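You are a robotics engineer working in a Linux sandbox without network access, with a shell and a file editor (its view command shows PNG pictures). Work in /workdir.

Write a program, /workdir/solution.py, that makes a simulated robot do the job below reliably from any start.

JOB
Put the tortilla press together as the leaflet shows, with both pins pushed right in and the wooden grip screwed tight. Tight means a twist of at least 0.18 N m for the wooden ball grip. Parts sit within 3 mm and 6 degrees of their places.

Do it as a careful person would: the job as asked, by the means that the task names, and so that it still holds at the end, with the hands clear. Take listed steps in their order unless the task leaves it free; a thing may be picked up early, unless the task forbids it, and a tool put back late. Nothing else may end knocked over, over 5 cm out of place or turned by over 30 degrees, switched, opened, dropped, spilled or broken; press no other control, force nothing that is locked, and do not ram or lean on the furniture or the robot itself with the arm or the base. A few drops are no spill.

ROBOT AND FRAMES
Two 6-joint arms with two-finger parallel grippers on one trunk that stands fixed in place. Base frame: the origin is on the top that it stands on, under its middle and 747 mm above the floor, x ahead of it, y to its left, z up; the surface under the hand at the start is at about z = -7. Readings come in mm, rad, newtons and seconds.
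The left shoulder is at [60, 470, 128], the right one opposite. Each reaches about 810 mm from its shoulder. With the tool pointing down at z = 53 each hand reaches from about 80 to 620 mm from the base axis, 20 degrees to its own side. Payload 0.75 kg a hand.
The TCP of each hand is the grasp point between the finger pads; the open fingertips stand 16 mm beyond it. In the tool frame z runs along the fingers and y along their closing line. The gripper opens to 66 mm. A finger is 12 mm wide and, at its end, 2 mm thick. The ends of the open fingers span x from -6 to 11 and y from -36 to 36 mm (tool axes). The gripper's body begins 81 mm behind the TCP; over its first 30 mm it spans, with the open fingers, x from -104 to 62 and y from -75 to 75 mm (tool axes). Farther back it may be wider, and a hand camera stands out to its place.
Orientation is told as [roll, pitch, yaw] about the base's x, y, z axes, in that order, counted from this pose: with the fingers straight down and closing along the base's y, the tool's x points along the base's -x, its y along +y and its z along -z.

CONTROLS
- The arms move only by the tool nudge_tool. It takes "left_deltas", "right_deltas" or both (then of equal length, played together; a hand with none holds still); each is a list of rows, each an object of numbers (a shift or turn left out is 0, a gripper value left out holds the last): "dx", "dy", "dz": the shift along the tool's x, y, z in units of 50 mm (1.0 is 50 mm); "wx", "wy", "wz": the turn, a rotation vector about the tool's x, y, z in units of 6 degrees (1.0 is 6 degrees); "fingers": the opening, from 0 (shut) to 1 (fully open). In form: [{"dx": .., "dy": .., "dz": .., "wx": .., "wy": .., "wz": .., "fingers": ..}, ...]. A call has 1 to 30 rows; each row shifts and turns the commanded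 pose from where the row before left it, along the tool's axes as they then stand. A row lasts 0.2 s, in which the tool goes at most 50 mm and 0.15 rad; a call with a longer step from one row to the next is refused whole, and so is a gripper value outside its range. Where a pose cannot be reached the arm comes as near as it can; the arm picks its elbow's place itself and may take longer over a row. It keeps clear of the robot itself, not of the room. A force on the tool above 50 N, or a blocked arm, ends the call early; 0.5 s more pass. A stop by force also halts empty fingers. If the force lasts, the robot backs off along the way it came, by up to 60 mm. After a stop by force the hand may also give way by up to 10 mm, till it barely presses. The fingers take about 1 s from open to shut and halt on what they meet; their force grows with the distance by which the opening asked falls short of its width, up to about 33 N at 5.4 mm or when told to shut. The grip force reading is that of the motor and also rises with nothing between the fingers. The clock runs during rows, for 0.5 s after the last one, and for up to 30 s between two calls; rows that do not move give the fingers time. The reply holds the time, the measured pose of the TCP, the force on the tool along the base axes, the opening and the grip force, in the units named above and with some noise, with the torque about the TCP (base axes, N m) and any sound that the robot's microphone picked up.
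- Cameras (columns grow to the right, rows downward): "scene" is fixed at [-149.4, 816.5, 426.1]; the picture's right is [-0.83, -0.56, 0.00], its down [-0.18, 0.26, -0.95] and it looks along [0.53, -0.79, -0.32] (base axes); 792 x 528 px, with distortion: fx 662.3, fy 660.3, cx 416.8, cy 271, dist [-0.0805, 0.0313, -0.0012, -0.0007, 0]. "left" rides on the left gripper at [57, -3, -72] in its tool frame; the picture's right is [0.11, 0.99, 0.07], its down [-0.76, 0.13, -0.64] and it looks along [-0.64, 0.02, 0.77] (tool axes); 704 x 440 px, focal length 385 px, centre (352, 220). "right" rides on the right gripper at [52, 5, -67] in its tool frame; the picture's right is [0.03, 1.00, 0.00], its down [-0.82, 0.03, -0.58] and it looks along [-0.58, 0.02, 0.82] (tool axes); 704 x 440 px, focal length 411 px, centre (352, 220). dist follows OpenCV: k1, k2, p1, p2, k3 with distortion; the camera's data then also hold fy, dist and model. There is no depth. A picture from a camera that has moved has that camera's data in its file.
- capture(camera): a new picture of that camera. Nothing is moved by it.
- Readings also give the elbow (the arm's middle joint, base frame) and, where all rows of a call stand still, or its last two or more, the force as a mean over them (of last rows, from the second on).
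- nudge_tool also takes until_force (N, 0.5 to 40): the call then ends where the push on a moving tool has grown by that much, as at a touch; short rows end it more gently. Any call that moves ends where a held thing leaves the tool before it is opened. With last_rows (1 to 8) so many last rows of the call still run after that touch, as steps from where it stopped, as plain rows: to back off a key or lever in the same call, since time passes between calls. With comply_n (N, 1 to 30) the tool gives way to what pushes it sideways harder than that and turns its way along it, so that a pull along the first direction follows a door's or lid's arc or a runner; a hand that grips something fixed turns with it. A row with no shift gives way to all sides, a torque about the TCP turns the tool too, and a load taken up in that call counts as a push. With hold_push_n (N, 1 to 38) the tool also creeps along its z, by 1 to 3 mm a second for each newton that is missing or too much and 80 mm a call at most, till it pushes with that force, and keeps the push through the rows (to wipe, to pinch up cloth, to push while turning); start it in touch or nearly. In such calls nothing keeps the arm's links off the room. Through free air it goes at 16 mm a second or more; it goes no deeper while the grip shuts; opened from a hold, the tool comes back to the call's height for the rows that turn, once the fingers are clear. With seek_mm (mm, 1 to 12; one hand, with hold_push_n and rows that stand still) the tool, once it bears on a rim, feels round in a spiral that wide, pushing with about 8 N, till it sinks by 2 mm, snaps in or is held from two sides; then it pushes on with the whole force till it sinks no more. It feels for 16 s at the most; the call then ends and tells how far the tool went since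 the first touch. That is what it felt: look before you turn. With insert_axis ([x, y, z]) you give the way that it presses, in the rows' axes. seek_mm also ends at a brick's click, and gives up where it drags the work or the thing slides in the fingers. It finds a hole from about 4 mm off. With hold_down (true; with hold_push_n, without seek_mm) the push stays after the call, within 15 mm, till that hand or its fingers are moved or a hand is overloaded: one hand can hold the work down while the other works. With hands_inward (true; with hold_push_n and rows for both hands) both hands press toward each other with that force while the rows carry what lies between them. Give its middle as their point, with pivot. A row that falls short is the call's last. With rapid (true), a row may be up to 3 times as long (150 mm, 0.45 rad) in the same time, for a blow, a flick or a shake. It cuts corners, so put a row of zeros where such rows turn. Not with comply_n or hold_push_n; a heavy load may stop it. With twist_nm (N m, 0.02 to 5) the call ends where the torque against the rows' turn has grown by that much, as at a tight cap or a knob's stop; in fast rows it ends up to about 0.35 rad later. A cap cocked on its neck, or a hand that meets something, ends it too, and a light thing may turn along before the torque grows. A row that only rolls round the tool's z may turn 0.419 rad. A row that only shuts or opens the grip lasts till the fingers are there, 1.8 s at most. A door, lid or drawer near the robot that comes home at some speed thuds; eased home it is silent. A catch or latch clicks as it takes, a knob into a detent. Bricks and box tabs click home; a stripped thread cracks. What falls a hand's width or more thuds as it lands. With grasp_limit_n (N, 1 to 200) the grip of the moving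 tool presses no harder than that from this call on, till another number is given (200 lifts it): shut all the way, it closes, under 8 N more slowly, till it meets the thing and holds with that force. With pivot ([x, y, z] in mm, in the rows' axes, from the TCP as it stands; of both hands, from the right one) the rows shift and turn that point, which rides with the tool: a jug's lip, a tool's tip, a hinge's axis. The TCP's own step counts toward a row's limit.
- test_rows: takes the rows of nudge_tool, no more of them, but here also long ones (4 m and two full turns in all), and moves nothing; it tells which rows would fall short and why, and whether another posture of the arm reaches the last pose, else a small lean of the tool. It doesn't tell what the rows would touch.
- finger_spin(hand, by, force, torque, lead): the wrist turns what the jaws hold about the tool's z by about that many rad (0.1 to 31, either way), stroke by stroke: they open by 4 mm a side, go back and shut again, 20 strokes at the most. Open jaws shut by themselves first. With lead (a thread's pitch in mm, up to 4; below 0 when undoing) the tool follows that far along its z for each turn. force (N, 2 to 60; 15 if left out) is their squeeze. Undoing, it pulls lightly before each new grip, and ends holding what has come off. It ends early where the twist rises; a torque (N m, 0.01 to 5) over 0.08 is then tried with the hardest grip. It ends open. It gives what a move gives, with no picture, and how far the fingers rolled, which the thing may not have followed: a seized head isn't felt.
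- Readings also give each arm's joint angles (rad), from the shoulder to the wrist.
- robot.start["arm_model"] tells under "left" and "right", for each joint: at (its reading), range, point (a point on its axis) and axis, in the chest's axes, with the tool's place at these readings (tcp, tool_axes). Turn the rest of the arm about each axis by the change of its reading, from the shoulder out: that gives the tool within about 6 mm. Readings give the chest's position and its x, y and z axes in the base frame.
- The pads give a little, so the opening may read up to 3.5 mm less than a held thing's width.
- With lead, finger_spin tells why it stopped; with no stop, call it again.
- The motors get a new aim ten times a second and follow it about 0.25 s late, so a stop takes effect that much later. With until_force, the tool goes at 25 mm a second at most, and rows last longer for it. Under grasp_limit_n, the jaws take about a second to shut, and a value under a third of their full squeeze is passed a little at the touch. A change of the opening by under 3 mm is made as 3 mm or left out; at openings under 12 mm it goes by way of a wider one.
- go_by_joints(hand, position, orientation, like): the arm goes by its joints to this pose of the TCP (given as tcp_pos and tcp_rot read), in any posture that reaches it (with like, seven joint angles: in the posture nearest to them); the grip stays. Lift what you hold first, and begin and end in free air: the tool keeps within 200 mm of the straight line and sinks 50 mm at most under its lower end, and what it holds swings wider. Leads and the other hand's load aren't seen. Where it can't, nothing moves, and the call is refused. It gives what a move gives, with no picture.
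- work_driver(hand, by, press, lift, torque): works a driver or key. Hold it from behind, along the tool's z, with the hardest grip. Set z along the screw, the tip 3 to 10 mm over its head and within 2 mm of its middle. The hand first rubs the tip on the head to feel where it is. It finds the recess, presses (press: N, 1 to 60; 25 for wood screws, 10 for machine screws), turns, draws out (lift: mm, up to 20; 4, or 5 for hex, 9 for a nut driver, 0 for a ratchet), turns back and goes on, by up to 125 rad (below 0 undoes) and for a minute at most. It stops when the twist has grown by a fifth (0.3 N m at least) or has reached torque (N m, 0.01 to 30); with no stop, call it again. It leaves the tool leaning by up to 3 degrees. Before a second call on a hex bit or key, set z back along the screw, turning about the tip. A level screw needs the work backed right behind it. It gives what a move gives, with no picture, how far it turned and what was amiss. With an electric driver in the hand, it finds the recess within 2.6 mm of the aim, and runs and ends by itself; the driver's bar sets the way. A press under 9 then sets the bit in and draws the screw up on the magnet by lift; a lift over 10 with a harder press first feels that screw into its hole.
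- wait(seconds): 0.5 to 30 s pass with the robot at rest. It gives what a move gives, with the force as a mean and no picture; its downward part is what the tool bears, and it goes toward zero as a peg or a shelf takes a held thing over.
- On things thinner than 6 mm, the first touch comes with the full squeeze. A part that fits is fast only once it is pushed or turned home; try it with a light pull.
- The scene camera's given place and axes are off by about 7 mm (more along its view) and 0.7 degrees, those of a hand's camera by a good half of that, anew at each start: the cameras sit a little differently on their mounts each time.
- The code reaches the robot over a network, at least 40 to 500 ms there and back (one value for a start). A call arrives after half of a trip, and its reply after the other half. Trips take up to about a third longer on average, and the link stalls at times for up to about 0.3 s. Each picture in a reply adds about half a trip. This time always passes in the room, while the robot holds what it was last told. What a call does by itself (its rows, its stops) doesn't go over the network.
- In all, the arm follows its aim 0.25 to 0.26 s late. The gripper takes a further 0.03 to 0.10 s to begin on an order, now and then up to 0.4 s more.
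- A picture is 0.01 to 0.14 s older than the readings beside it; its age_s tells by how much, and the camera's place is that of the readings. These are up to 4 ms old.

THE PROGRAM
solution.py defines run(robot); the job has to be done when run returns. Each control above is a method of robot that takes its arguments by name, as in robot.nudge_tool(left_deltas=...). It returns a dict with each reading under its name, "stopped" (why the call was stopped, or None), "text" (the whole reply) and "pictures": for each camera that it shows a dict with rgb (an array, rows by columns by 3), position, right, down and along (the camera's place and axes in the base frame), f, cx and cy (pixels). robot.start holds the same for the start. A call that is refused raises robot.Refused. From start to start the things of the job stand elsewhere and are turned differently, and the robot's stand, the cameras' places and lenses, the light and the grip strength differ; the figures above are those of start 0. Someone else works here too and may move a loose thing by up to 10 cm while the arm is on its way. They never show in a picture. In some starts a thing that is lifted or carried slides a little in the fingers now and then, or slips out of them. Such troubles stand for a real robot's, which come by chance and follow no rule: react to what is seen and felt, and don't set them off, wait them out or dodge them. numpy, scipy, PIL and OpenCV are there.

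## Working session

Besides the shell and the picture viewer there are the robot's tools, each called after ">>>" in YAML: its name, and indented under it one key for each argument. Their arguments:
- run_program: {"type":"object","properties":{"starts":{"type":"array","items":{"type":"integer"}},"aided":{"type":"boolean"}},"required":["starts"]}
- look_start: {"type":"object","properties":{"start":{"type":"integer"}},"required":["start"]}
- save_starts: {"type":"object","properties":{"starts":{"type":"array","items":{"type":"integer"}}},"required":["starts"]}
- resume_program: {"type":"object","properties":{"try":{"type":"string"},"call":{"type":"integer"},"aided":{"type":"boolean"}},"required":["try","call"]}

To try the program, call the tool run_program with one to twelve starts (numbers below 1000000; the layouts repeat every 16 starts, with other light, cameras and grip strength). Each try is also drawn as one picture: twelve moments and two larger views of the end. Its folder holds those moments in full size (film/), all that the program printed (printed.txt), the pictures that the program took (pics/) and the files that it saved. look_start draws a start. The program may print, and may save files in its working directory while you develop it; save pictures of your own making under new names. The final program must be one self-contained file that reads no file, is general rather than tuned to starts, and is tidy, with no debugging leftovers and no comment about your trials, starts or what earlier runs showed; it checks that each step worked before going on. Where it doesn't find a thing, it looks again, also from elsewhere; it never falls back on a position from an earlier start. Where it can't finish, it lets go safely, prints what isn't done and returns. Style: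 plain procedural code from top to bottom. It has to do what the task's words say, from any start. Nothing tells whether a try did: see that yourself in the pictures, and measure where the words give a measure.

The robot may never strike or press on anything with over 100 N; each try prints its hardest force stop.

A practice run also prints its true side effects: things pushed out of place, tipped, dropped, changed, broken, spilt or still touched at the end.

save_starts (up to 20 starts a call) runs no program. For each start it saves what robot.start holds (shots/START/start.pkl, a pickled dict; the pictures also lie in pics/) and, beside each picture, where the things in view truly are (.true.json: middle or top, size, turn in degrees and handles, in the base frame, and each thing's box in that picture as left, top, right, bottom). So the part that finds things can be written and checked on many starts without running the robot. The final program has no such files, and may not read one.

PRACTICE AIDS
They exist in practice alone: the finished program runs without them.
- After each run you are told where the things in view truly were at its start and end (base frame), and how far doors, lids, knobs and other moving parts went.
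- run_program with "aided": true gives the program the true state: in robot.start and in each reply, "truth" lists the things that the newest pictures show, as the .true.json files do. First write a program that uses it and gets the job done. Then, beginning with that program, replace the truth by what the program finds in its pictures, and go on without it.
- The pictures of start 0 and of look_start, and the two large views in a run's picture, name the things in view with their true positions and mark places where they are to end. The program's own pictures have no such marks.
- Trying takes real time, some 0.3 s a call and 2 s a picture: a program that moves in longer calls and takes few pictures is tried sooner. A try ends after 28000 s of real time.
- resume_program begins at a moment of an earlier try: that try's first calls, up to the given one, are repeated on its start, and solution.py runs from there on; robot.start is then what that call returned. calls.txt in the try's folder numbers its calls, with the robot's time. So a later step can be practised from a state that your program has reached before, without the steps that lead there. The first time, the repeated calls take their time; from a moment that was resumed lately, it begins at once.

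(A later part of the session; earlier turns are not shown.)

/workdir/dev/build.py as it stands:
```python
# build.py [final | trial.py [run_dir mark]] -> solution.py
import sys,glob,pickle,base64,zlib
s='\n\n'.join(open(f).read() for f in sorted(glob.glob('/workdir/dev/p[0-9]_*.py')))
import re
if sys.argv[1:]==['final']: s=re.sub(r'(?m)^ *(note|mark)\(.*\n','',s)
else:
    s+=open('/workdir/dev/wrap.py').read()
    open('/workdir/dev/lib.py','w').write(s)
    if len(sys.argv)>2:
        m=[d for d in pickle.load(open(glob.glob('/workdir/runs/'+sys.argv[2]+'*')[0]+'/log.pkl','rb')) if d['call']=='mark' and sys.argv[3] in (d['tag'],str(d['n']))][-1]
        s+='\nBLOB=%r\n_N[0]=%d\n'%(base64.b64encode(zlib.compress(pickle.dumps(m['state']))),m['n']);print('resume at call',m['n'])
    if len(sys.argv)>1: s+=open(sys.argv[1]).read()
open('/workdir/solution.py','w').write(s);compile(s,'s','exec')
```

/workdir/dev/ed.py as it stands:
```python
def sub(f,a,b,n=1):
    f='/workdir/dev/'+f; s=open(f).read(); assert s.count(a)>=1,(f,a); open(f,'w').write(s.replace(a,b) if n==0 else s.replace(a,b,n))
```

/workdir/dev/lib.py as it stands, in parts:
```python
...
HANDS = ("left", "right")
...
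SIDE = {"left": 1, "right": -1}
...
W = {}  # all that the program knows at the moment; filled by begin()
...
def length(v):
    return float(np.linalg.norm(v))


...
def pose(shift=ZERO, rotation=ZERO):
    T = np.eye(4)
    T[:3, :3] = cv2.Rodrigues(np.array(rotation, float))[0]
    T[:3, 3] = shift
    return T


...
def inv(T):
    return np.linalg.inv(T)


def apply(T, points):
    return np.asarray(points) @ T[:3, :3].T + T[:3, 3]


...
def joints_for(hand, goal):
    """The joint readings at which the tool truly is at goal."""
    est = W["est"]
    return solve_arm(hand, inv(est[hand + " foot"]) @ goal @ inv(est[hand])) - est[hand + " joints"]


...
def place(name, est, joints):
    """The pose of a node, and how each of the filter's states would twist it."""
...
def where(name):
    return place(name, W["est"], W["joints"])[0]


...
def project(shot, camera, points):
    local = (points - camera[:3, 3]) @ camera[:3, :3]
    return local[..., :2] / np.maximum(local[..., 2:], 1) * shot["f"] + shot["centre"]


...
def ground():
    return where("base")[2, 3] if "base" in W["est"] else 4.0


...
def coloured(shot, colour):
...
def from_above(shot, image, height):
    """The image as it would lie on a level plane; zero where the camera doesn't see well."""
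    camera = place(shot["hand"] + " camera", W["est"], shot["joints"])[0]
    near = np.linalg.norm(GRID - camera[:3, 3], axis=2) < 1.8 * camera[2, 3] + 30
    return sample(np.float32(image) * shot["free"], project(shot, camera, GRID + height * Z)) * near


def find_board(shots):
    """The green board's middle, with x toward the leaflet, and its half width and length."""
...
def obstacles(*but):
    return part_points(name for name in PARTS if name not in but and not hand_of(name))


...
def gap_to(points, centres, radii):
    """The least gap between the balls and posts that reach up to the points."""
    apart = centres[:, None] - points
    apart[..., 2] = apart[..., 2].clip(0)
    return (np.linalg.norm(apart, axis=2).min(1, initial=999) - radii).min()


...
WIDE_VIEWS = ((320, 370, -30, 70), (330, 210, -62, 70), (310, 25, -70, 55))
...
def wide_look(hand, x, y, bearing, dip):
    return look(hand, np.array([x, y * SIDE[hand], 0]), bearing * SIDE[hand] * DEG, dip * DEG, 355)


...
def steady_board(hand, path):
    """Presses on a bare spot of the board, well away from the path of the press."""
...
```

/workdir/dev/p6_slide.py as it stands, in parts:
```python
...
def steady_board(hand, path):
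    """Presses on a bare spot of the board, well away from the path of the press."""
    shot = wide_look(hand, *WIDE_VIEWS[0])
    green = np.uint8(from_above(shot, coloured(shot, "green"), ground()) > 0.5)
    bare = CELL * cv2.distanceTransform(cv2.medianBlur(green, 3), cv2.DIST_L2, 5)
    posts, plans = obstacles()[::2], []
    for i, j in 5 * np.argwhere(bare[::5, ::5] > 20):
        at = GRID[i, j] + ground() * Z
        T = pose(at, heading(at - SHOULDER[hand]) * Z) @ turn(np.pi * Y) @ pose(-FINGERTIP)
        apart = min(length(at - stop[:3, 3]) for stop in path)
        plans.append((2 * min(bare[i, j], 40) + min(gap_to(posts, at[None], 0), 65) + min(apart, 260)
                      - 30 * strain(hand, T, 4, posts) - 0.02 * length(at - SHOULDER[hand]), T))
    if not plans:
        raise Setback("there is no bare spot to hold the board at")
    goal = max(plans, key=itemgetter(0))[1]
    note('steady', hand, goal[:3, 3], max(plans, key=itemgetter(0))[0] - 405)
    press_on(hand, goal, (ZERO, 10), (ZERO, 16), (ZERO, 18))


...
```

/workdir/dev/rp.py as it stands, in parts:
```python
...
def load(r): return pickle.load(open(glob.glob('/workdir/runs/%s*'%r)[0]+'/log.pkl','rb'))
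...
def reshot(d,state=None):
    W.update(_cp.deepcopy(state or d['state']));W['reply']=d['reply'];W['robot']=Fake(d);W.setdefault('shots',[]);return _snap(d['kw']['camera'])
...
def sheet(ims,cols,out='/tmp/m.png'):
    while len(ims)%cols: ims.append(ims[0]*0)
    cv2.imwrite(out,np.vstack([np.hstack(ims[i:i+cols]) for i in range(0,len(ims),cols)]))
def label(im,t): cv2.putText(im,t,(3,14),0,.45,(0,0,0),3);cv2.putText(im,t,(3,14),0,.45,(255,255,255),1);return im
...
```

```bash
cd /workdir/dev; cat p1_core.py
```

```text
"""Puts the tortilla press together: top plate, pin, lever, pin, ball grip.

Edge models of the parts are fitted to the pictures of the hand cameras. One Kalman filter
holds the poses of the parts, their size and the errors of both arms and cameras.
Lengths are in mm and angles in rad; a pose is a 4 x 4 matrix in the robot's base frame.
"""
from itertools import product
from operator import itemgetter

import cv2
import numpy as np
from scipy.ndimage import find_objects, maximum_filter
from scipy.spatial import ConvexHull
from scipy.spatial.transform import Rotation

X, Y, Z = np.eye(3)
ZERO = np.zeros(3)
DEG = np.pi / 180
HANDS = ("left", "right")
OTHER = {"left": "right", "right": "left"}
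SIDE = {"left": 1, "right": -1}
PINS = ("first pin", "second pin")
PARTS = ("base", "plate", "lever", "grip") + PINS
STEPS = ("plate", "first pin", "lever", "second pin", "grip")
OWNER = {"base": "right", "plate": "left", "lever": "right", "grip": "left",
         "first pin": "right", "second pin": "right"}
ATTEMPTS = 15

W = {}  # all that the program knows at the moment; filled by begin()


class Setback(Exception):
    """A step hasn't worked, and has to be begun anew."""


# ---------------------------------------------------------------- poses

def unit(v):
    return v / (np.linalg.norm(v, axis=-1, keepdims=True) + 1e-12)


def length(v):
    return float(np.linalg.norm(v))


def wrap(angle):
    return (angle + np.pi) % (2 * np.pi) - np.pi


def heading(v):
    return np.arctan2(v[1], v[0])


def pose(shift=ZERO, rotation=ZERO):
    T = np.eye(4)
    T[:3, :3] = cv2.Rodrigues(np.array(rotation, float))[0]
    T[:3, 3] = shift
    return T


def turn(rotation):
    return pose(ZERO, rotation)


def inv(T):
    return np.linalg.inv(T)


def apply(T, points):
    return np.asarray(points) @ T[:3, :3].T + T[:3, 3]


def rotation_of(T):
    return Rotation.from_matrix(T[:3, :3]).as_rotvec()


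def raised(T, height):
    return pose(height * Z) @ T


# ---------------------------------------------------------------- shapes of the parts
# A solid is (edges, planes). An edge row holds a point, its tangent, and for the contour of a
# round body its signed radius and taper. A plane row holds an outward normal and an offset.

def spread(a, b, gap):
    count = max(2, round(abs(b - a) / gap))
    return a + (b - a) * (np.arange(count) + 0.5) / count


def line(a, b, gap):
    a, b = np.array(a, float), np.array(b, float)
    return np.array([[*(a + t * (b - a)), *unit(b - a), 0, 0]
                     for t in spread(0, 1, gap / length(b - a))])


def box(low, high, gap=3.0):
    low, high = np.array(low, float), np.array(high, float)
    corners = [np.where([i & 1, i & 2, i & 4], high, low) for i in range(8)]
    edges = [line(corners[i], corners[i | bit], gap)
             for i in range(8) for bit in (1, 2, 4) if not i & bit]
    return np.vstack(edges), np.vstack([np.c_[np.eye(3), high], np.c_[-np.eye(3), -low]])


def ring(axis, centre, radius, gap=2.0):
    angles = spread(0, 2 * np.pi, gap / radius)[:, None]
    out = np.cos(angles) * np.roll(axis, 1) + np.sin(angles) * np.roll(axis, 2)
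    return np.c_[centre + radius * out, np.cross(axis, out), 0 * out[:, :2]], np.zeros((0, 4))


def cone(axis, centre, ends, radii, gap=2.0, rims=(0, 1)):
    centre = np.array(centre, float)
    taper = (radii[1] - radii[0]) / (ends[1] - ends[0])
    edges = [ring(axis, centre + axis * ends[i], radii[i], gap)[0] for i in rims]
    edges += [[[*(centre + axis * t), *axis, side * (radii[0] + taper * (t - ends[0])), taper]]
              for t in spread(*ends, gap) for side in (1, -1)]
    facets = 48 if radii[0] > 30 else 16
    normals = ring(axis, ZERO, 1.0, 2 * np.pi / facets)[0][:, :3] - taper * axis
    offsets = normals @ (centre + axis * ends[0]) + radii[0] * np.cos(np.pi / facets)
    lids = [[*axis, centre @ axis + ends[1]], [*-axis, -centre @ axis - ends[0]]]
    return np.vstack(edges), np.vstack([np.c_[normals, offsets] / np.hypot(1, taper), lids])


def fillet(axis, centre, radius, tapers):
    """The contour of the rounded edge between two cones."""
    return np.array([[*centre, *axis, side * radius, taper]
                     for taper in spread(*tapers, 0.05) for side in (1, -1)]), np.zeros((0, 4))


def shape(*solids):
    return {"edges": np.vstack([edges for edges, _ in solids]),
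            "hulls": [planes for _, planes in solids if len(planes)]}


# The base's y runs from its tall ears to its low ears; the pins go in from its +x side.
LOW_HINGE = np.array([0, 97.2, 28.6])
TALL_HINGE = np.array([0, -97.3, 53.6])
EAR_FACE = 23.1
KNUCKLE = np.array([0, 97.3, 8.9])
BAR_MIDDLE = np.array([0, 102.7, -2.15])
STUD_TOP = np.array([0, 201.9, 16.0])
PIN_TIP = np.array([54.1, 0, 0])
PIN_SHOULDER = 9.1
BOSS_TOP = 5.3
EYE = {"plate": KNUCKLE, "lever": ZERO}
HINGE = {"plate": LOW_HINGE, "lever": TALL_HINGE, "first pin": LOW_HINGE, "second pin": TALL_HINGE}


def base_shape():
    solids = [cone(Z, ZERO, (11.5, 18.7), (81, 81), 5),
              box((-22.8, 70, 10.2), (22.8, 111.8, 17.6)),
              box((-22.8, -111.8, 10.2), (22.8, -70, 17.6)),
              box((-14, 107.2, 16), (14, 111.3, 28.3)),
              box((-9.2, -111.4, 16), (9.2, -107.5, 53.2))]
    for hinge, inner in ((LOW_HINGE, 13.5), (TALL_HINGE, 8.7)):
        for a, b in ((inner, EAR_FACE), (-EAR_FACE, -inner)):
            edges, planes = cone(X, hinge, (a, b), (8.75, 8.75))
            solids.append((edges[edges[:, 2] > hinge[2] - 0.01], planes))
            edges, planes = box((a, hinge[1] - 8.75, 16), (b, hinge[1] + 8.75, hinge[2]), 2.5)
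            solids.append((edges[edges[:, 5] > 0.5], planes))
        solids += [ring(X, hinge + x * X, 4.25, 1.2) for x in (EAR_FACE, inner)]
        solids.append(cone(X, hinge, (-25.3, -EAR_FACE), (7.1, 7.1), rims=(0,)))
    return shape(*solids)


PIN_SHAPE = shape(cone(X, ZERO, (-9.1, -7.6), (7.5, 8.85)),
                  cone(X, ZERO, (-7.6, PIN_SHOULDER), (8.85, 8.85), 1.2, rims=(1,)),
                  cone(X, ZERO, (PIN_SHOULDER, 50.5), (3.02, 3.02), rims=()),
                  fillet(X, 50.5 * X, 3.02, (-0.15, -0.55)),
                  cone(X, ZERO, (50.5, PIN_TIP[0]), (3.02, 1.1), 1.2, rims=(1,)))
SHAPES = {
    "base": base_shape(),
    "plate": shape(cone(Z, ZERO, (0, 4.2), (79, 79), 5, rims=(1,)),
                   cone(Z, ZERO, (4.2, 6.8), (79, 76.4), 5, rims=(1,)),
                   box((-5.6, -65.7, 6.8), (5.6, 71.1, 24.2), 4),
                   box((-12, 67.6, 3.8), (12, 92, 14.2)),
                   cone(X, KNUCKLE, (-12.2, 12.2), (8.7, 8.7)),
                   ring(X, KNUCKLE + 12.2 * X, 4.1, 1.5), ring(X, KNUCKLE - 12.2 * X, 4.1, 1.5)),
    "lever": shape(box((-6.6, 5, -8.6), (6.6, 193, 4.3), 5),
                   cone(X, ZERO, (-7.6, 7.6), (8.7, 8.7)),
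                   ring(X, 7.6 * X, 4.1, 1.5), ring(X, -7.6 * X, 4.1, 1.5),
                   cone(Z, STUD_TOP * Y, (-8.8, BOSS_TOP), (12.2, 12.2)),
                   cone(Z, STUD_TOP * Y, (BOSS_TOP, STUD_TOP[2]), (2.6, 2.6), 1.5)),
    "grip": shape(cone(Z, ZERO, (0, 13.1), (10.6, 10.6)), ring(Z, ZERO, 3.8),
                  cone(Z, ZERO, (13.1, 17.2), (10.6, 15.8), rims=(1,)),
                  cone(Z, ZERO, (17.2, 29.3), (15.8, 15.8), rims=()),
                  cone(Z, ZERO, (29.3, 34.6), (15.8, 13))),
    "first pin": PIN_SHAPE,
    "second pin": PIN_SHAPE,
}

# One finger in the tool's axes, with y counted outward from its pad.
FINGER_EDGES = np.vstack([line((-2.6, 0.3, 13), (-14.7, 3.6, -21.7), 1.5),
                          line((-0.6, 0, 16.3), (5.7, 0, 16.5), 0.7),
                          line((9.3, 2.7, 13.3), (15, 15, -15.3), 1.3)])
FINGER_BODIES = (np.array([(-1.4, 0, 16.3), (6.5, 0, 16.5), (7, 1.5, 16), (-26, 6.6, -54),
                           (16.4, 17.8, -22), (16.4, 4, -22), (16, 24, -30), (-26, 34, -54)]),
                 np.array([(16, 6, -30), (16, 24, -30), (10, 32, -40), (-10, 44, -54),
                           (-24, 8, -54), (18, 26, -50), (18, 7, -50)]))
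HAND_BODY = box((-104, -75, -130), (62, 75, -81), 25)


def both_fingers(points, opening):
    return [(points + opening / 2 * Y) * [1, side, 1] for side in (1, -1)]


def outline(edges, eye):
    """The points and tangents of the edges, with the contours as they appear from eye."""
    points, tangents = edges[:, :3].copy(), edges[:, 3:6].copy()
    real = np.ones(len(edges), bool)
    i = np.flatnonzero(edges[:, 6])
    axis, radius, taper = tangents[i], edges[i, 6:7], edges[i, 7:8]
    along = ((eye - points[i]) * axis).sum(1, keepdims=True)
    across = eye - points[i] - along * axis
    cos = (abs(radius) + taper * along) / (np.linalg.norm(across, axis=1, keepdims=True) + 1e-9)
    real[i] = abs(cos[:, 0]) < 0.98
    cos, across = cos.clip(-1, 1), unit(across)
    out = cos * across + np.sign(radius) * np.sqrt(1 - cos ** 2) * np.cross(axis, across)
    points[i] += abs(radius) * out
    tangents[i] = axis + taper * out
    return points[real], tangents[real]


def hidden(hulls, eye, points, grow=-0.15):
    """Which points lie in or behind one of the convex hulls."""
    result = np.zeros(len(points), bool)
    for planes in hulls:
        rate = (points - eye) @ planes[:, :3].T
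        rate[abs(rate) < 1e-9] = 1e-9
        t = (planes[:, 3] + grow - planes[:, :3] @ eye) / rate
        enter = np.where(rate < 0, t, 0).max(1, initial=0)
        result |= enter < np.where(rate > 0, t, 1).min(1, initial=1)
    return result


# ---------------------------------------------------------------- the arms

SHOULDER = {hand: np.array([60, 470 * SIDE[hand], 128.0]) for hand in HANDS}
UPPER_ARM = np.array([59.55, 0, 300])
FOREARM = 300.0
HAND_LENGTH = 199.8
JOINT_LOW = np.array([-2.0, -0.8, 0.55, -2.9, 0.25, -2.95])
JOINT_HIGH = np.array([2.0, 1.17, 2.9, 2.9, 2.12, 2.95])
JOINT_SAG = np.array([0, 0.012, 0, 0, 0, 0])
JOINT_LAG = np.array([0.005, 0.0125, 0.0075, 0.004, 0.005, 0.006])


def chain(hand, q):
    """The tool's pose at these joint angles, and each joint's twist about the origin."""
    waist = turn(q[0] * Z)
    upper = waist @ turn(q[1] * Y)
    fore = upper @ pose(UPPER_ARM, q[2] * Y) @ turn(q[3] * Z)
    wrist = fore @ pose(FOREARM * Z, q[4] * Y)
    joints = ((waist, 2), (upper, 1), (upper @ pose(UPPER_ARM), 1), (fore, 2), (wrist, 1), (wrist, 2))
    points = np.array([T[:3, 3] for T, _ in joints]) + SHOULDER[hand]
    axes = np.array([T[:3, i] for T, i in joints])
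    tool = pose(SHOULDER[hand]) @ wrist @ pose(HAND_LENGTH * Z, q[5] * Z)
    return tool, np.c_[np.cross(points, axes), axes].T


def solve_arm(hand, tool):
    """The joint angles for this pose; out of reach they leave the elbow straight."""
    wrist = apply(tool, -HAND_LENGTH * Z) - SHOULDER[hand]
    upper, crook = length(UPPER_ARM), np.arctan2(UPPER_ARM[0], UPPER_ARM[2])
    cos = (wrist @ wrist - upper ** 2 - FOREARM ** 2) / (2 * upper * FOREARM)
    bend = np.arccos(np.clip(cos, -1, 1))
    lean = (np.arctan2(length(wrist[:2]), wrist[2]) - crook
            - np.arctan2(FOREARM * np.sin(bend), upper + FOREARM * np.cos(bend)))
    M = (turn(heading(wrist) * Z) @ turn((lean + bend + crook) * Y)).T @ tool
    return np.array([heading(wrist), lean, bend + crook, np.arctan2(M[1, 2], M[0, 2]),
                     np.arccos(np.clip(M[2, 2], -1, 1)), np.arctan2(M[2, 1], -M[2, 0])])


def joints_for(hand, goal):
    """The joint readings at which the tool truly is at goal."""
    est = W["est"]
    return solve_arm(hand, inv(est[hand + " foot"]) @ goal @ inv(est[hand])) - est[hand + " joints"]


def joint_margin(hand, *goals):
    q = np.array([joints_for(hand, goal) for goal in goals])
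    return min((q - JOINT_LOW).min(), (JOINT_HIGH - q).min())


# ---------------------------------------------------------------- the filter

NODES = [hand + end for hand in HANDS for end in (" foot", " joints", "", " camera")] + list(PARTS)
SLOT = {name: slice(6 * i, 6 * i + 6) for i, name in enumerate(NODES)}
STATES = 6 * len(NODES) + 1  # the last one is the size of the parts
WANDER = np.array([1.0, 1.0, 1.0, 0.004, 0.004, 0.004])  # what the joint offsets don't explain


def size():
    return W["est"]["size"]


def place(name, est, joints):
    """The pose of a node, and how each of the filter's states would twist it."""
    if name in HANDS:
        foot, basis = place(name + " foot", est, joints)
        tool, basis[:, SLOT[name + " joints"]] = chain(name, joints[name] + est[name + " joints"])
        T = foot @ tool
    elif W["parent"].get(name):
        T, basis = place(W["parent"][name], est, joints)
    else:
        T, basis = np.eye(4), np.zeros((6, STATES))
    T = T @ est[name]
    R = T[:3, :3]
    basis[:, SLOT[name]] = np.block([[R, np.cross(T[:3, 3], R.T).T], [0 * R, R]])
    return T, basis


def where(name):
    return place(name, W["est"], W["joints"])[0]


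def spot(name, point):
    """Where a point of a part's model is."""
    return apply(where(name), size() * np.array(point))


def corrected(est, change):
    new = {"size": est["size"] * (1 + change[-1])}
    for name in est.keys() - {"size"}:
        step = change[SLOT[name]]
        new[name] = est[name] + step if est[name].ndim == 1 else est[name] @ pose(step[:3], step[3:])
    return new


def loosen(name, shift, rotation):
    """Makes a pose less certain, along and about its own axes."""
    W["cov"][SLOT[name], SLOT[name]] += np.diag(np.r_[shift + ZERO, rotation + ZERO] ** 2)


def assume(name, value, shift, rotation, parent=None):
    W["est"][name], W["parent"][name] = value, parent
    W["cov"][SLOT[name], :] = W["cov"][:, SLOT[name]] = 0
    loosen(name, shift, rotation)


def attach(name, parent):
    """From now on the part rides with parent; with None it lies still."""
    T, before = place(name, W["est"], W["joints"])
    W["est"][name], W["parent"][name] = (inv(where(parent)) @ T if parent else T), parent
    after = place(name, W["est"], W["joints"])[1]
    change = np.eye(STATES)
    change[SLOT[name]] += np.linalg.solve(after[:, SLOT[name]], before - after)
    W["cov"] = change @ W["cov"] @ change.T


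def weigh(jacobian, misfit, weight):
    """The change of the states, and their covariance, after these measurements."""
    cov = np.linalg.solve(np.eye(STATES) + W["cov"] @ (jacobian.T * weight) @ jacobian, W["cov"])
    return cov @ (jacobian.T @ (weight * misfit)), (cov + cov.T) / 2


def read(reply):
    """Takes in the readings of a reply."""
    W["reply"] = reply
    for hand in HANDS:
        tool = pose(reply[hand + "_tcp_pos"],
                    Rotation.from_euler("xyz", reply[hand + "_tcp_rot"]).as_rotvec())
        q = solve_arm(hand, tool @ turn(np.pi * Y))
        keep = np.exp(-length(q - W["joints"].get(hand, q)) / 0.7 - 0.01)
        W["joints"] = {**W["joints"], hand: q}
        W["est"][hand] = pose(keep * W["est"][hand][:3, 3], keep * rotation_of(W["est"][hand]))
        W["cov"][SLOT[hand], :] *= keep
        W["cov"][:, SLOT[hand]] *= keep
        loosen(hand, *np.split(WANDER * np.sqrt(1 - keep ** 2), 2))
    return reply


def opening(hand):
    return W["reply"][hand + "_opening"]


def begin(robot):
    W.update(robot=robot, est={"size": 1.03}, parent={}, joints={}, colours={}, held={}, fitted=set(),
             cov=np.zeros((STATES, STATES)), rounds=0, lead={hand: -JOINT_SAG for hand in HANDS})
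    W["cov"][-1, -1] = 0.04 ** 2
    for hand in HANDS:
        assume(hand + " foot", np.eye(4), 5, 0.003)
        assume(hand + " joints", np.array([0, 0, 0, 0, 0.02, 0]), 0.012, (0.035, 0.035, 0.045))
        assume(hand, np.eye(4), WANDER[:3], WANDER[3:])
    read(robot.start)
    W["aim"] = dict(W["joints"])
    for hand in HANDS:
        picture = robot.start["pictures"][hand]
        axes = np.array([picture["right"], picture["down"], picture["along"]]).T
        mount = inv(chain(hand, W["joints"][hand])[0]) @ pose(picture["position"], rotation_of(axes))
        assume(hand + " camera", mount, (2.5, 2.5, 5), 0.005, hand)


# ---------------------------------------------------------------- seeing

CONTRASTS = np.array([[1 / 3, 1 / 3, 1 / 3], [-3, 3, 0], [0, 2, -2]], np.float32)
BINS = 8


def project(shot, camera, points):
    local = (points - camera[:3, 3]) @ camera[:3, :3]
    return local[..., :2] / np.maximum(local[..., 2:], 1) * shot["f"] + shot["centre"]


def sample(image, pixels):
    return cv2.remap(image, pixels.astype(np.float32), None, cv2.INTER_LINEAR)


def snap(hand):
    """A new picture of a hand's camera, with its edges worked out."""
    picture = W["robot"].capture(camera=hand)["pictures"][hand]
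    shot = {"hand": hand, "joints": W["joints"], "opening": {h: opening(h) for h in HANDS},
            "f": picture["f"], "centre": np.array([picture["cx"], picture["cy"]]) - 0.5,
            "rgb": picture["rgb"], "maps": {}}
    rgb = cv2.GaussianBlur(np.float32(picture["rgb"]), (0, 0), 0.8)
    level = 32 * (cv2.GaussianBlur(rgb, (0, 0), 5) + 14)
    gx = cv2.transform(cv2.Scharr(rgb, cv2.CV_32F, 1, 0) / level, CONTRASTS)
    gy = cv2.transform(cv2.Scharr(rgb, cv2.CV_32F, 0, 1) / level, CONTRASTS)
    xx, xy, yy = (np.einsum("ijk,ijk->ij", a, b) for a, b in ((gx, gx), (gx, gy), (gy, gy)))
    clutter = cv2.GaussianBlur(np.sqrt(xx + yy), (0, 0), 4) ** 2
    shot["tensor"] = np.dstack([xx, xy, yy, clutter])
    fingers = np.zeros(xx.shape, np.uint8)
    for body in FINGER_BODIES:
        for points in both_fingers(body, opening(hand)):
            pixels = project(shot, W["est"][hand + " camera"], points)
            cv2.fillConvexPoly(fingers, cv2.convexHull(np.int32(pixels.round())), 1)
    shot["free"] = 1 - cv2.dilate(fingers, np.ones((9, 9), np.uint8))
    logs = np.log(cv2.GaussianBlur(rgb, (0, 0), 1) + 8)
    shot["tint"] = logs[..., ::2] - logs[..., 1:2]
    return shot


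def edge_strength(tensor, nx, ny):
    """The gradient's energy along a normal, and how much like a sharp edge that is (0 to 1)."""
    energy = (tensor[..., 0] * nx * nx + 2 * tensor[..., 1] * nx * ny + tensor[..., 2] * ny * ny).clip(0)
    share = energy / (tensor[..., 0] + tensor[..., 2] + 1e-7)
    return energy, share ** 4 * energy / (energy + tensor[..., 3] + 0.012 ** 2)


def edge_maps(shot, reach, masked):
    """For each direction, how near the picture's points are to an edge of that direction (0 to 255),
    and how many pixels lie between these points."""
    known, pitch = shot["maps"], max(1, reach // 2)
    if not known:
        angles = np.arange(BINS, dtype=np.float32) * np.pi / BINS
        known["plain"] = [np.uint8(255 * edge_strength(shot["tensor"], np.cos(a), np.sin(a))[1] ** 2)
                          for a in angles]
    if (reach, masked) not in known:
        kernel = np.ones((2 * reach - 1, 2 * reach - 1), np.uint8)
        maps = [cv2.GaussianBlur(cv2.dilate(m * shot["free"] if masked else m, kernel), (0, 0), 0.7 * reach)
                for m in known["plain"]]
        known[reach, masked] = np.array([np.pad(m[::pitch, ::pitch], 1) for m in maps])
    return known[reach, masked], pitch


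def edge_score(maps, pitch, pixels, normals):
    """How well each set of pixels lies on edges with these normals."""
    bins = np.rint(np.arctan2(normals[..., 1], normals[..., 0]) * BINS / np.pi).astype(int) % BINS
    columns = (pixels[..., 0] / pitch + 1.5).clip(0, maps.shape[2] - 1).astype(int)
    rows = (pixels[..., 1] / pitch + 1.5).clip(0, maps.shape[1] - 1).astype(int)
    return maps[bins, rows, columns].mean(-1) / 255


def behind(name, T, eye, points):
    """Which of the points a part with that pose hides from eye."""
    return hidden(SHAPES[name]["hulls"], apply(inv(T), eye) / size(), apply(inv(T), points) / size())


def in_sight(shot, name, est):
    """The edge points of a part that nothing hides, and their tangents, in its own axes."""
    hand, scale = shot["hand"], est["size"]
    if name == hand:
        return (np.vstack(both_fingers(FINGER_EDGES[:, :3], shot["opening"][hand])),
                np.vstack(both_fingers(FINGER_EDGES[:, 3:6], 0)))
    camera = place(hand + " camera", est, shot["joints"])[0]
    T, eye = place(name, est, shot["joints"])[0], camera[:3, 3]
    points, tangents = outline(SHAPES[name]["edges"], apply(inv(T), eye) / scale)
    world = apply(T, points * scale)
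    pixels = project(shot, camera, world)
    seen = np.flatnonzero((sample(shot["free"], pixels[None])[0] > 0.5)
                          & (abs(pixels - shot["centre"]) < shot["centre"] - 3).all(1))
    for other in PARTS:
        if other in est:
            seen = seen[~behind(other, place(other, est, shot["joints"])[0], eye, world[seen])]
    back = inv(place(OTHER[hand], est, shot["joints"])[0])
    hulls = [ConvexHull(finger).equations * [1, 1, 1, -1] for body in FINGER_BODIES
             for finger in both_fingers(body, shot["opening"][OTHER[hand]])]
    seen = seen[~hidden(hulls, apply(back, eye), apply(back, world[seen]), 1.0)]
    return points[seen], tangents[seen]


def predict(shot, name, est, points, tangents):
    """The pixels of these edge points, their normals, and how the states would move the pixels."""
    camera, camera_basis = place(shot["hand"] + " camera", est, shot["joints"])
    T, basis = place(name, est, shot["joints"])
    world = apply(T, points * (est["size"] if name in PARTS else 1))
    pixels = project(shot, camera, world)
    along = unit(project(shot, camera, world + 0.01 * tangents @ T[:3, :3].T) - pixels)
    depth = (world - camera[:3, 3]) @ camera[:3, 2]
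    slope = ((shot["f"] * camera[:3, :2].T - (pixels - shot["centre"])[..., None] * camera[:3, 2])
             / depth[:, None, None])
    motion = np.concatenate([slope, np.cross(world[:, None], slope)], 2) @ (basis - camera_basis)
    if name in PARTS:
        motion[..., -1] = (slope * (world - T[:3, 3])[:, None]).sum(2)
    return pixels, along[:, ::-1] * [1, -1], motion


def nearest_edges(shot, pixels, normals, blur):
    """How far along each normal the likeliest edge lies, how sure that is, and how strong."""
    steps = np.arange(-3 * blur - 1, 3 * blur + 1.1, 0.5)
    tensor = sample(shot["tensor"], pixels[:, None] + steps[:, None] * normals[:, None])
    energy, strength = edge_strength(tensor, normals[:, :1], normals[:, 1:])
    slope = cv2.GaussianBlur(np.sqrt(energy), (5, 1), 1.0)
    before, here, after = slope[:, :-2], slope[:, 1:-1], slope[:, 2:]
    peak = (here > before) & (here >= after)
    offsets = steps[1:-1] + 0.25 * peak * (before - after) / np.minimum(before - 2 * here + after, -1e-9)
    odds = peak * strength[:, 1:-1] ** 2 * np.exp(-0.5 * (offsets / blur) ** 2)
    best = np.arange(len(pixels)), odds.argmax(1)
    return offsets[best], odds[best] / (odds.sum(1) + 0.15), odds[best]


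def likely_changes(shot, name, points, tangents, limit):
    """Searches what the filter deems possible, within about limit pixels, for changes that put
    the model on edges."""
    skip = max(1, len(points) // 130)
    pixels, normals, motion = predict(shot, name, W["est"], points[::skip], tangents[::skip])
    values, vectors = np.linalg.eigh(W["cov"])
    root = vectors * np.sqrt(values.clip(0))
    modes, sizes, directions = np.linalg.svd(motion.reshape(-1, STATES) @ root, full_matrices=False)
    modes, sizes = np.float32(modes[:, :7] * sizes[:7]), sizes[:7] / np.sqrt(len(pixels)) + 1e-6
    if sizes[0] < 1.5:
        return [np.zeros(STATES)]
    random = np.random.default_rng(0)
    kept, width = np.zeros((1, 7)), np.where(sizes > 1.5, np.minimum(1.3, limit / sizes), 0.3)
    for reach in [r for r in (8, 4) if min(sizes[0], limit) > 1.5 * r] + [2, 2, 1]:
        tried = np.repeat(kept, 3000 // len(kept), 0)
        tried = np.vstack([kept, tried + width * random.standard_normal(tried.shape)])
        moved = np.float32(pixels) + (np.float32(tried) @ modes.T).reshape(len(tried), -1, 2)
        score = edge_score(*edge_maps(shot, reach, name in PARTS), moved, normals)
        kept = tried[np.argsort(0.002 * (tried ** 2).sum(1) - score)[:60]]
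        width = np.minimum(0.7, 0.6 * reach / sizes)
    return [root @ directions[:7].T @ kept[0]] + ([np.zeros(STATES)] if sizes[0] < 8 else [])


def fit(shot, name, limit=40):
    """Fits a part to a picture. Gives the quality (0 to 1), the new estimates and covariance."""
    best = 0.0, W["est"], W["cov"]
    edges = in_sight(shot, name, W["est"])
    if len(edges[0]) < (50 if name == "base" else 15):
        return best
    for change in likely_changes(shot, name, *edges, limit):
        for step, blur in enumerate((2.5, 2.0, 1.5, 1.5, 1.2, 1.2)):
            est = corrected(W["est"], change)
            if step % 3 == 0:
                edges = in_sight(shot, name, est)
            if len(edges[0]) < 15:
                break
            pixels, normals, motion = predict(shot, name, est, *edges)
            offsets, sure, strength = nearest_edges(shot, pixels, normals, blur)
            jacobian = np.einsum("ij,ijk->ik", normals, motion)
            weight = sure / blur ** 2 * min(0.6, 90 / len(sure))
            change, cov = weigh(jacobian, offsets + jacobian @ change, weight)
        else:
            if strength.mean() > best[0]:
                best = float(strength.mean()), corrected(W["est"], change), cov
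    return best


GOOD_FIT = 0.18


def see(shot, name, limit=40):
    """Updates the filter if the part shows in the picture about where it is thought to be."""
    quality, est, cov = fit(shot, name, limit)
    if quality > GOOD_FIT:
        W["est"], W["cov"] = est, cov
    return quality > GOOD_FIT
```

```bash
cd /workdir/dev; cat > o_st.py <<'EOF'
from rp import *
lib.press_on=lambda h,g,*a:G.append(g)
ims=[]
for run in sorted(sum([glob.glob('/workdir/runs/%s*'%a) for a in sys.argv[1:]],[])):
    if not os.path.exists(run+'/log.pkl'): continue
    L=pickle.load(open(run+'/log.pkl','rb')); m=[d for d in L if d['call']=='mark'][0]
    caps=[d for d in L if d['call']=='capture'][:6]; out=''
    shots=[reshot(d,{**m['state'],'joints':d['state']['joints']}) for d in caps]
    old=W['board size'].round(); find_board(shots)
    W['joints']={h:joints_for(h,pose((300,400*SIDE[h],170),np.pi*Y)) for h in HANDS}
    for h,s in zip(HANDS,shots[::3]):
        lib.wide_look=lambda *a:s
        G=[]; steady_board(h,[where('base')]); at=G[0][:3,3]*[1,1,0]
        out+=' | %s in %d free %d true %d'%(at[:2].round(),(W["board size"] - abs(apply(inv(W["board"]), at)[:2])).min(),gap_to(obstacles(),at[None],0),min(length((t['centre']-at)[:2]) for t in L[0]['start']['truth'] if 'pin' in t['name'] or 'grip' in t['name']))
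        cam=place(h+' camera',W['est'],s['joints'])[0]; im=np.ascontiguousarray(s['rgb'][...,::-1]); cv2.circle(im,tuple(project(s,cam,at+ground()*Z).round().astype(int).tolist()),8,(0,0,255),3)
        ims.append(label(cv2.resize(im[::-1,::-1],None,fx=.34,fy=.34,interpolation=cv2.INTER_AREA),run[-2:]))
    print(run[-2:],old,W['board size'].round(),out)
sheet(ims,6)
EOF
python3 o_st.py 040
```

```text
50 [150. 418.] [150. 417.]  | [270. 430.] in 37 free 63 true 153 | [ 245. -232.] in 117 free 71 true 97
57 [150. 416.] [150. 416.]  | [270. 305.] in 56 free 95 true 126 | [ 270. -358.] in 74 free 84 true 103
62 [140. 406.] [139. 406.]  | [270. 405.] in 44 free 145 true 216 | [ 270. -320.] in 43 free 67 true 77
64 [147. 403.] [147. 403.]  | [232. 305.] in 46 free 64 true 121 | [ 308. -408.] in 44 free 62 true 94
65 [143. 396.] [143. 396.]  | [382. 430.] in 47 free 66 true 144 | [ 270. -270.] in 48 free 101 true 134
66 [151. 417.] [147. 417.]  | [332. 418.] in 39 free 51 true 91 | [ 245. -232.] in 117 free 73 true 97
67 [141. 398.] [141. 398.]  | [282. 392.] in 40 free 73 true 246 | [ 258. -308.] in 44 free 82 true 94
68 [145. 409.] [145. 409.]  | [270. 380.] in 92 free 77 true 164 | [ 220. -270.] in 42 free 65 true 103
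69 [259. 447.] [147. 409.]  | [270. 330.] in 46 free 74 true 66 | [ 295. -408.] in 49 free 65 true 72
70 [148. 422.] [148. 422.]  | [395. 455.] in 48 free 76 true 80 | [ 232. -295.] in 39 free 100 true 124
71 [151. 395.] [151. 394.]  | [320. 330.] in 46 free 62 true 115 | [ 295. -358.] in 52 free 84 true 94
72 [143. 421.] [143. 421.]  | [270. 380.] in 62 free 76 true 140 | [ 258. -320.] in 76 free 103 true 128
```

View /tmp/m.png

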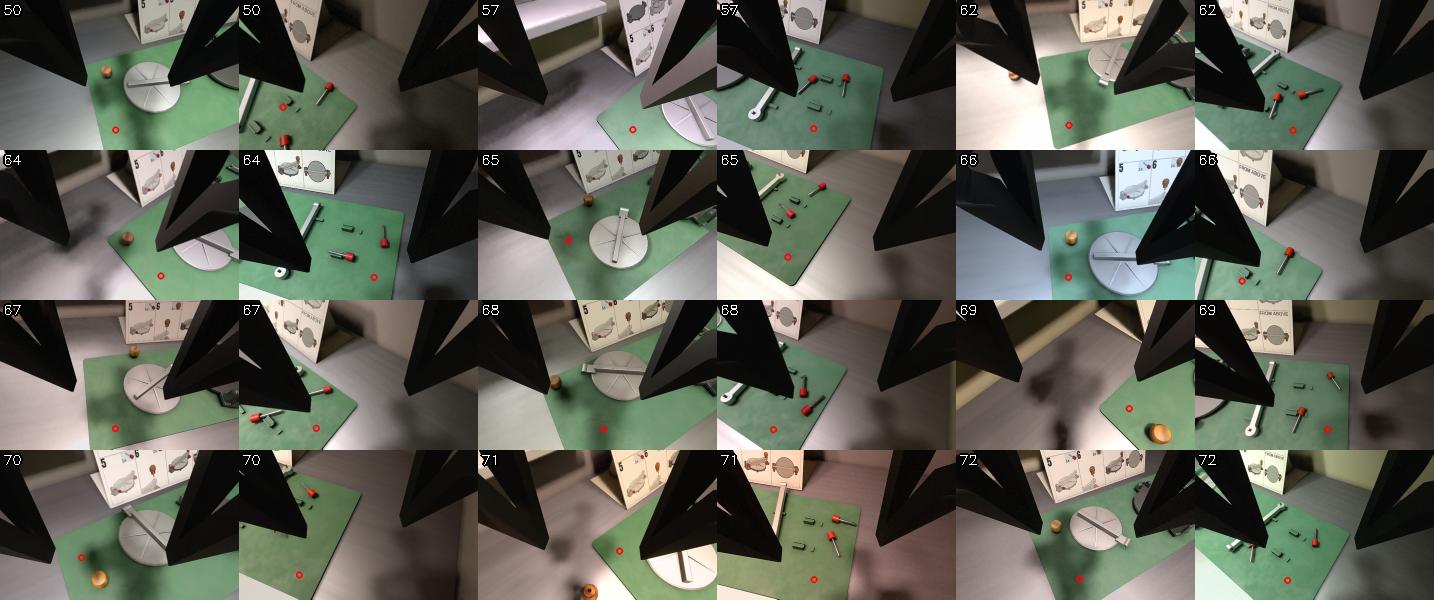

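```bash
cd /workdir/dev; cat > /tmp/e.py <<'EOF'
import sys; sys.path.insert(0,'/workdir/dev')
from ed import sub
sub('p6_slide.py','''    green = np.uint8(from_above(shot, coloured(shot, "green"), ground()) > 0.5)
''','''    plain = shot["tensor"][..., 3] < 4 * np.median(shot["tensor"][..., 3])
    green = np.uint8(from_above(shot, coloured(shot, "green") & plain, ground()) > 0.5)
''')
sub('p6_slide.py','bare[::5, ::5] > 20','bare[::5, ::5] > 12')
sub('p6_slide.py','min(bare[i, j], 40)','min(bare[i, j], 35)')
sub('p6_slide.py','[0] - 405','[0] - 395')
EOF
python3 /tmp/e.py; python3 build.py; python3 o_st.py 040 039
```

```text
48 [147. 403.] [147. 403.]  | [208. 305.] in 43 free 73 true 145 | [ 258. -408.] in 43 free 82 true 116
49 [144. 396.] [145. 395.]  | [258. 430.] in 41 free 59 true 241 | [ 270. -270.] in 49 free 107 true 134
53 [147. 408.] [147. 408.]  | [270. 330.] in 44 free 75 true 66 | [ 308. -408.] in 47 free 63 true 76
55 [151. 395.] [151. 395.]  | [320. 330.] in 47 free 62 true 107 | [ 282. -358.] in 39 free 96 true 106
56 [144. 419.] [145. 419.]  | [320. 392.] in 48 free 60 true 93 | [ 295. -358.] in 39 free 82 true 99
58 [146. 400.] [147. 400.]  | [270. 430.] in 35 free 68 true 175 | [ 245. -182.] in 56 free 60 true 121
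59 [150. 395.] [149. 395.]  | [220. 342.] in 47 free 67 true 237 | [ 195. -345.] in 40 free 89 true 109
60 [146. 416.] [146. 416.]  | [208. 255.] in 43 free 58 true 150 | [ 195. -308.] in 70 free 63 true 97
63 [143. 416.] [143. 416.]  | [332. 242.] in 24 free 40 true 556 | [ 232. -382.] in 60 free 69 true 103
50 [150. 418.] [150. 417.]  | [270. 430.] in 37 free 63 true 153 | [ 232. -332.] in 41 free 55 true 65
57 [150. 416.] [150. 416.]  | [270. 318.] in 43 free 107 true 129 | [ 258. -345.] in 65 free 83 true 104
62 [140. 406.] [139. 406.]  | [270. 405.] in 44 free 145 true 216 | [ 270. -320.] in 43 free 67 true 77
64 [147. 403.] [147. 403.]  | [220. 305.] in 44 free 68 true 133 | [ 308. -408.] in 44 free 62 true 94
65 [143. 396.] [143. 396.]  | [382. 430.] in 47 free 66 true 144 | [ 270. -270.] in 48 free 101 true 134
66 [151. 417.] [147. 417.]  | [332. 418.] in 39 free 51 true 91 | [ 295. -345.] in 38 free 46 true 46
67 [141. 398.] [141. 398.]  | [282. 405.] in 37 free 85 true 254 | [ 245. -295.] in 53 free 84 true 99
68 [145. 409.] [145. 409.]  | [258. 368.] in 84 free 77 true 180 | [ 220. -270.] in 42 free 65 true 103
69 [259. 447.] [147. 409.]  | [270. 330.] in 46 free 74 true 66 | [ 295. -408.] in 49 free 65 true 72
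70 [148. 422.] [148. 422.]  | [382. 468.] in 35 free 71 true 74 | [ 232. -295.] in 39 free 100 true 124
71 [151. 395.] [151. 394.]  | [320. 330.] in 46 free 62 true 115 | [ 295. -358.] in 52 free 84 true 94
72 [143. 421.] [143. 421.]  | [258. 368.] in 50 free 75 true 152 | [ 270. -345.] in 51 free 93 true 119
```

View /tmp/m.png

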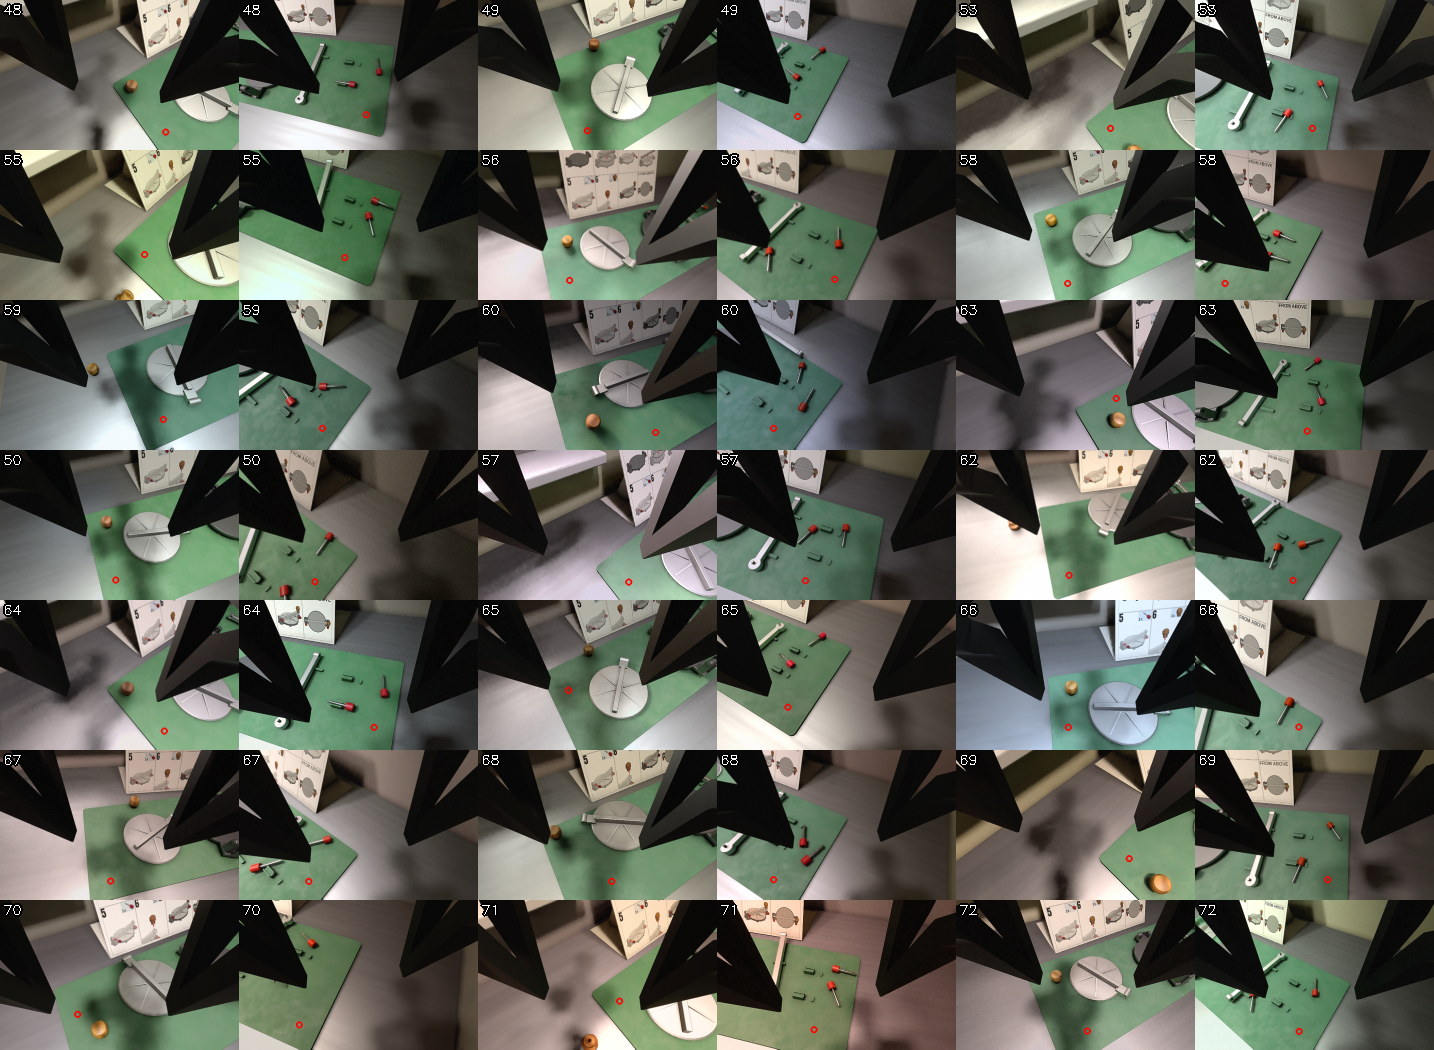

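```bash
cd /workdir/dev; cat > /tmp/e.py <<'EOF'
import sys; sys.path.insert(0,'/workdir/dev')
from ed import sub
sub('p6_slide.py','''    shot = wide_look(hand, *WIDE_VIEWS[0])
''','''    x, y, _ = apply(W["board"], (-30, SIDE[hand] * (W["board size"][1] - 70), 0))
    shot = wide_look(hand, x, abs(y), -30, 70)
''')
EOF
python3 /tmp/e.py; python3 build.py; cp p*.py ../old/
```

```text
(no output)
```

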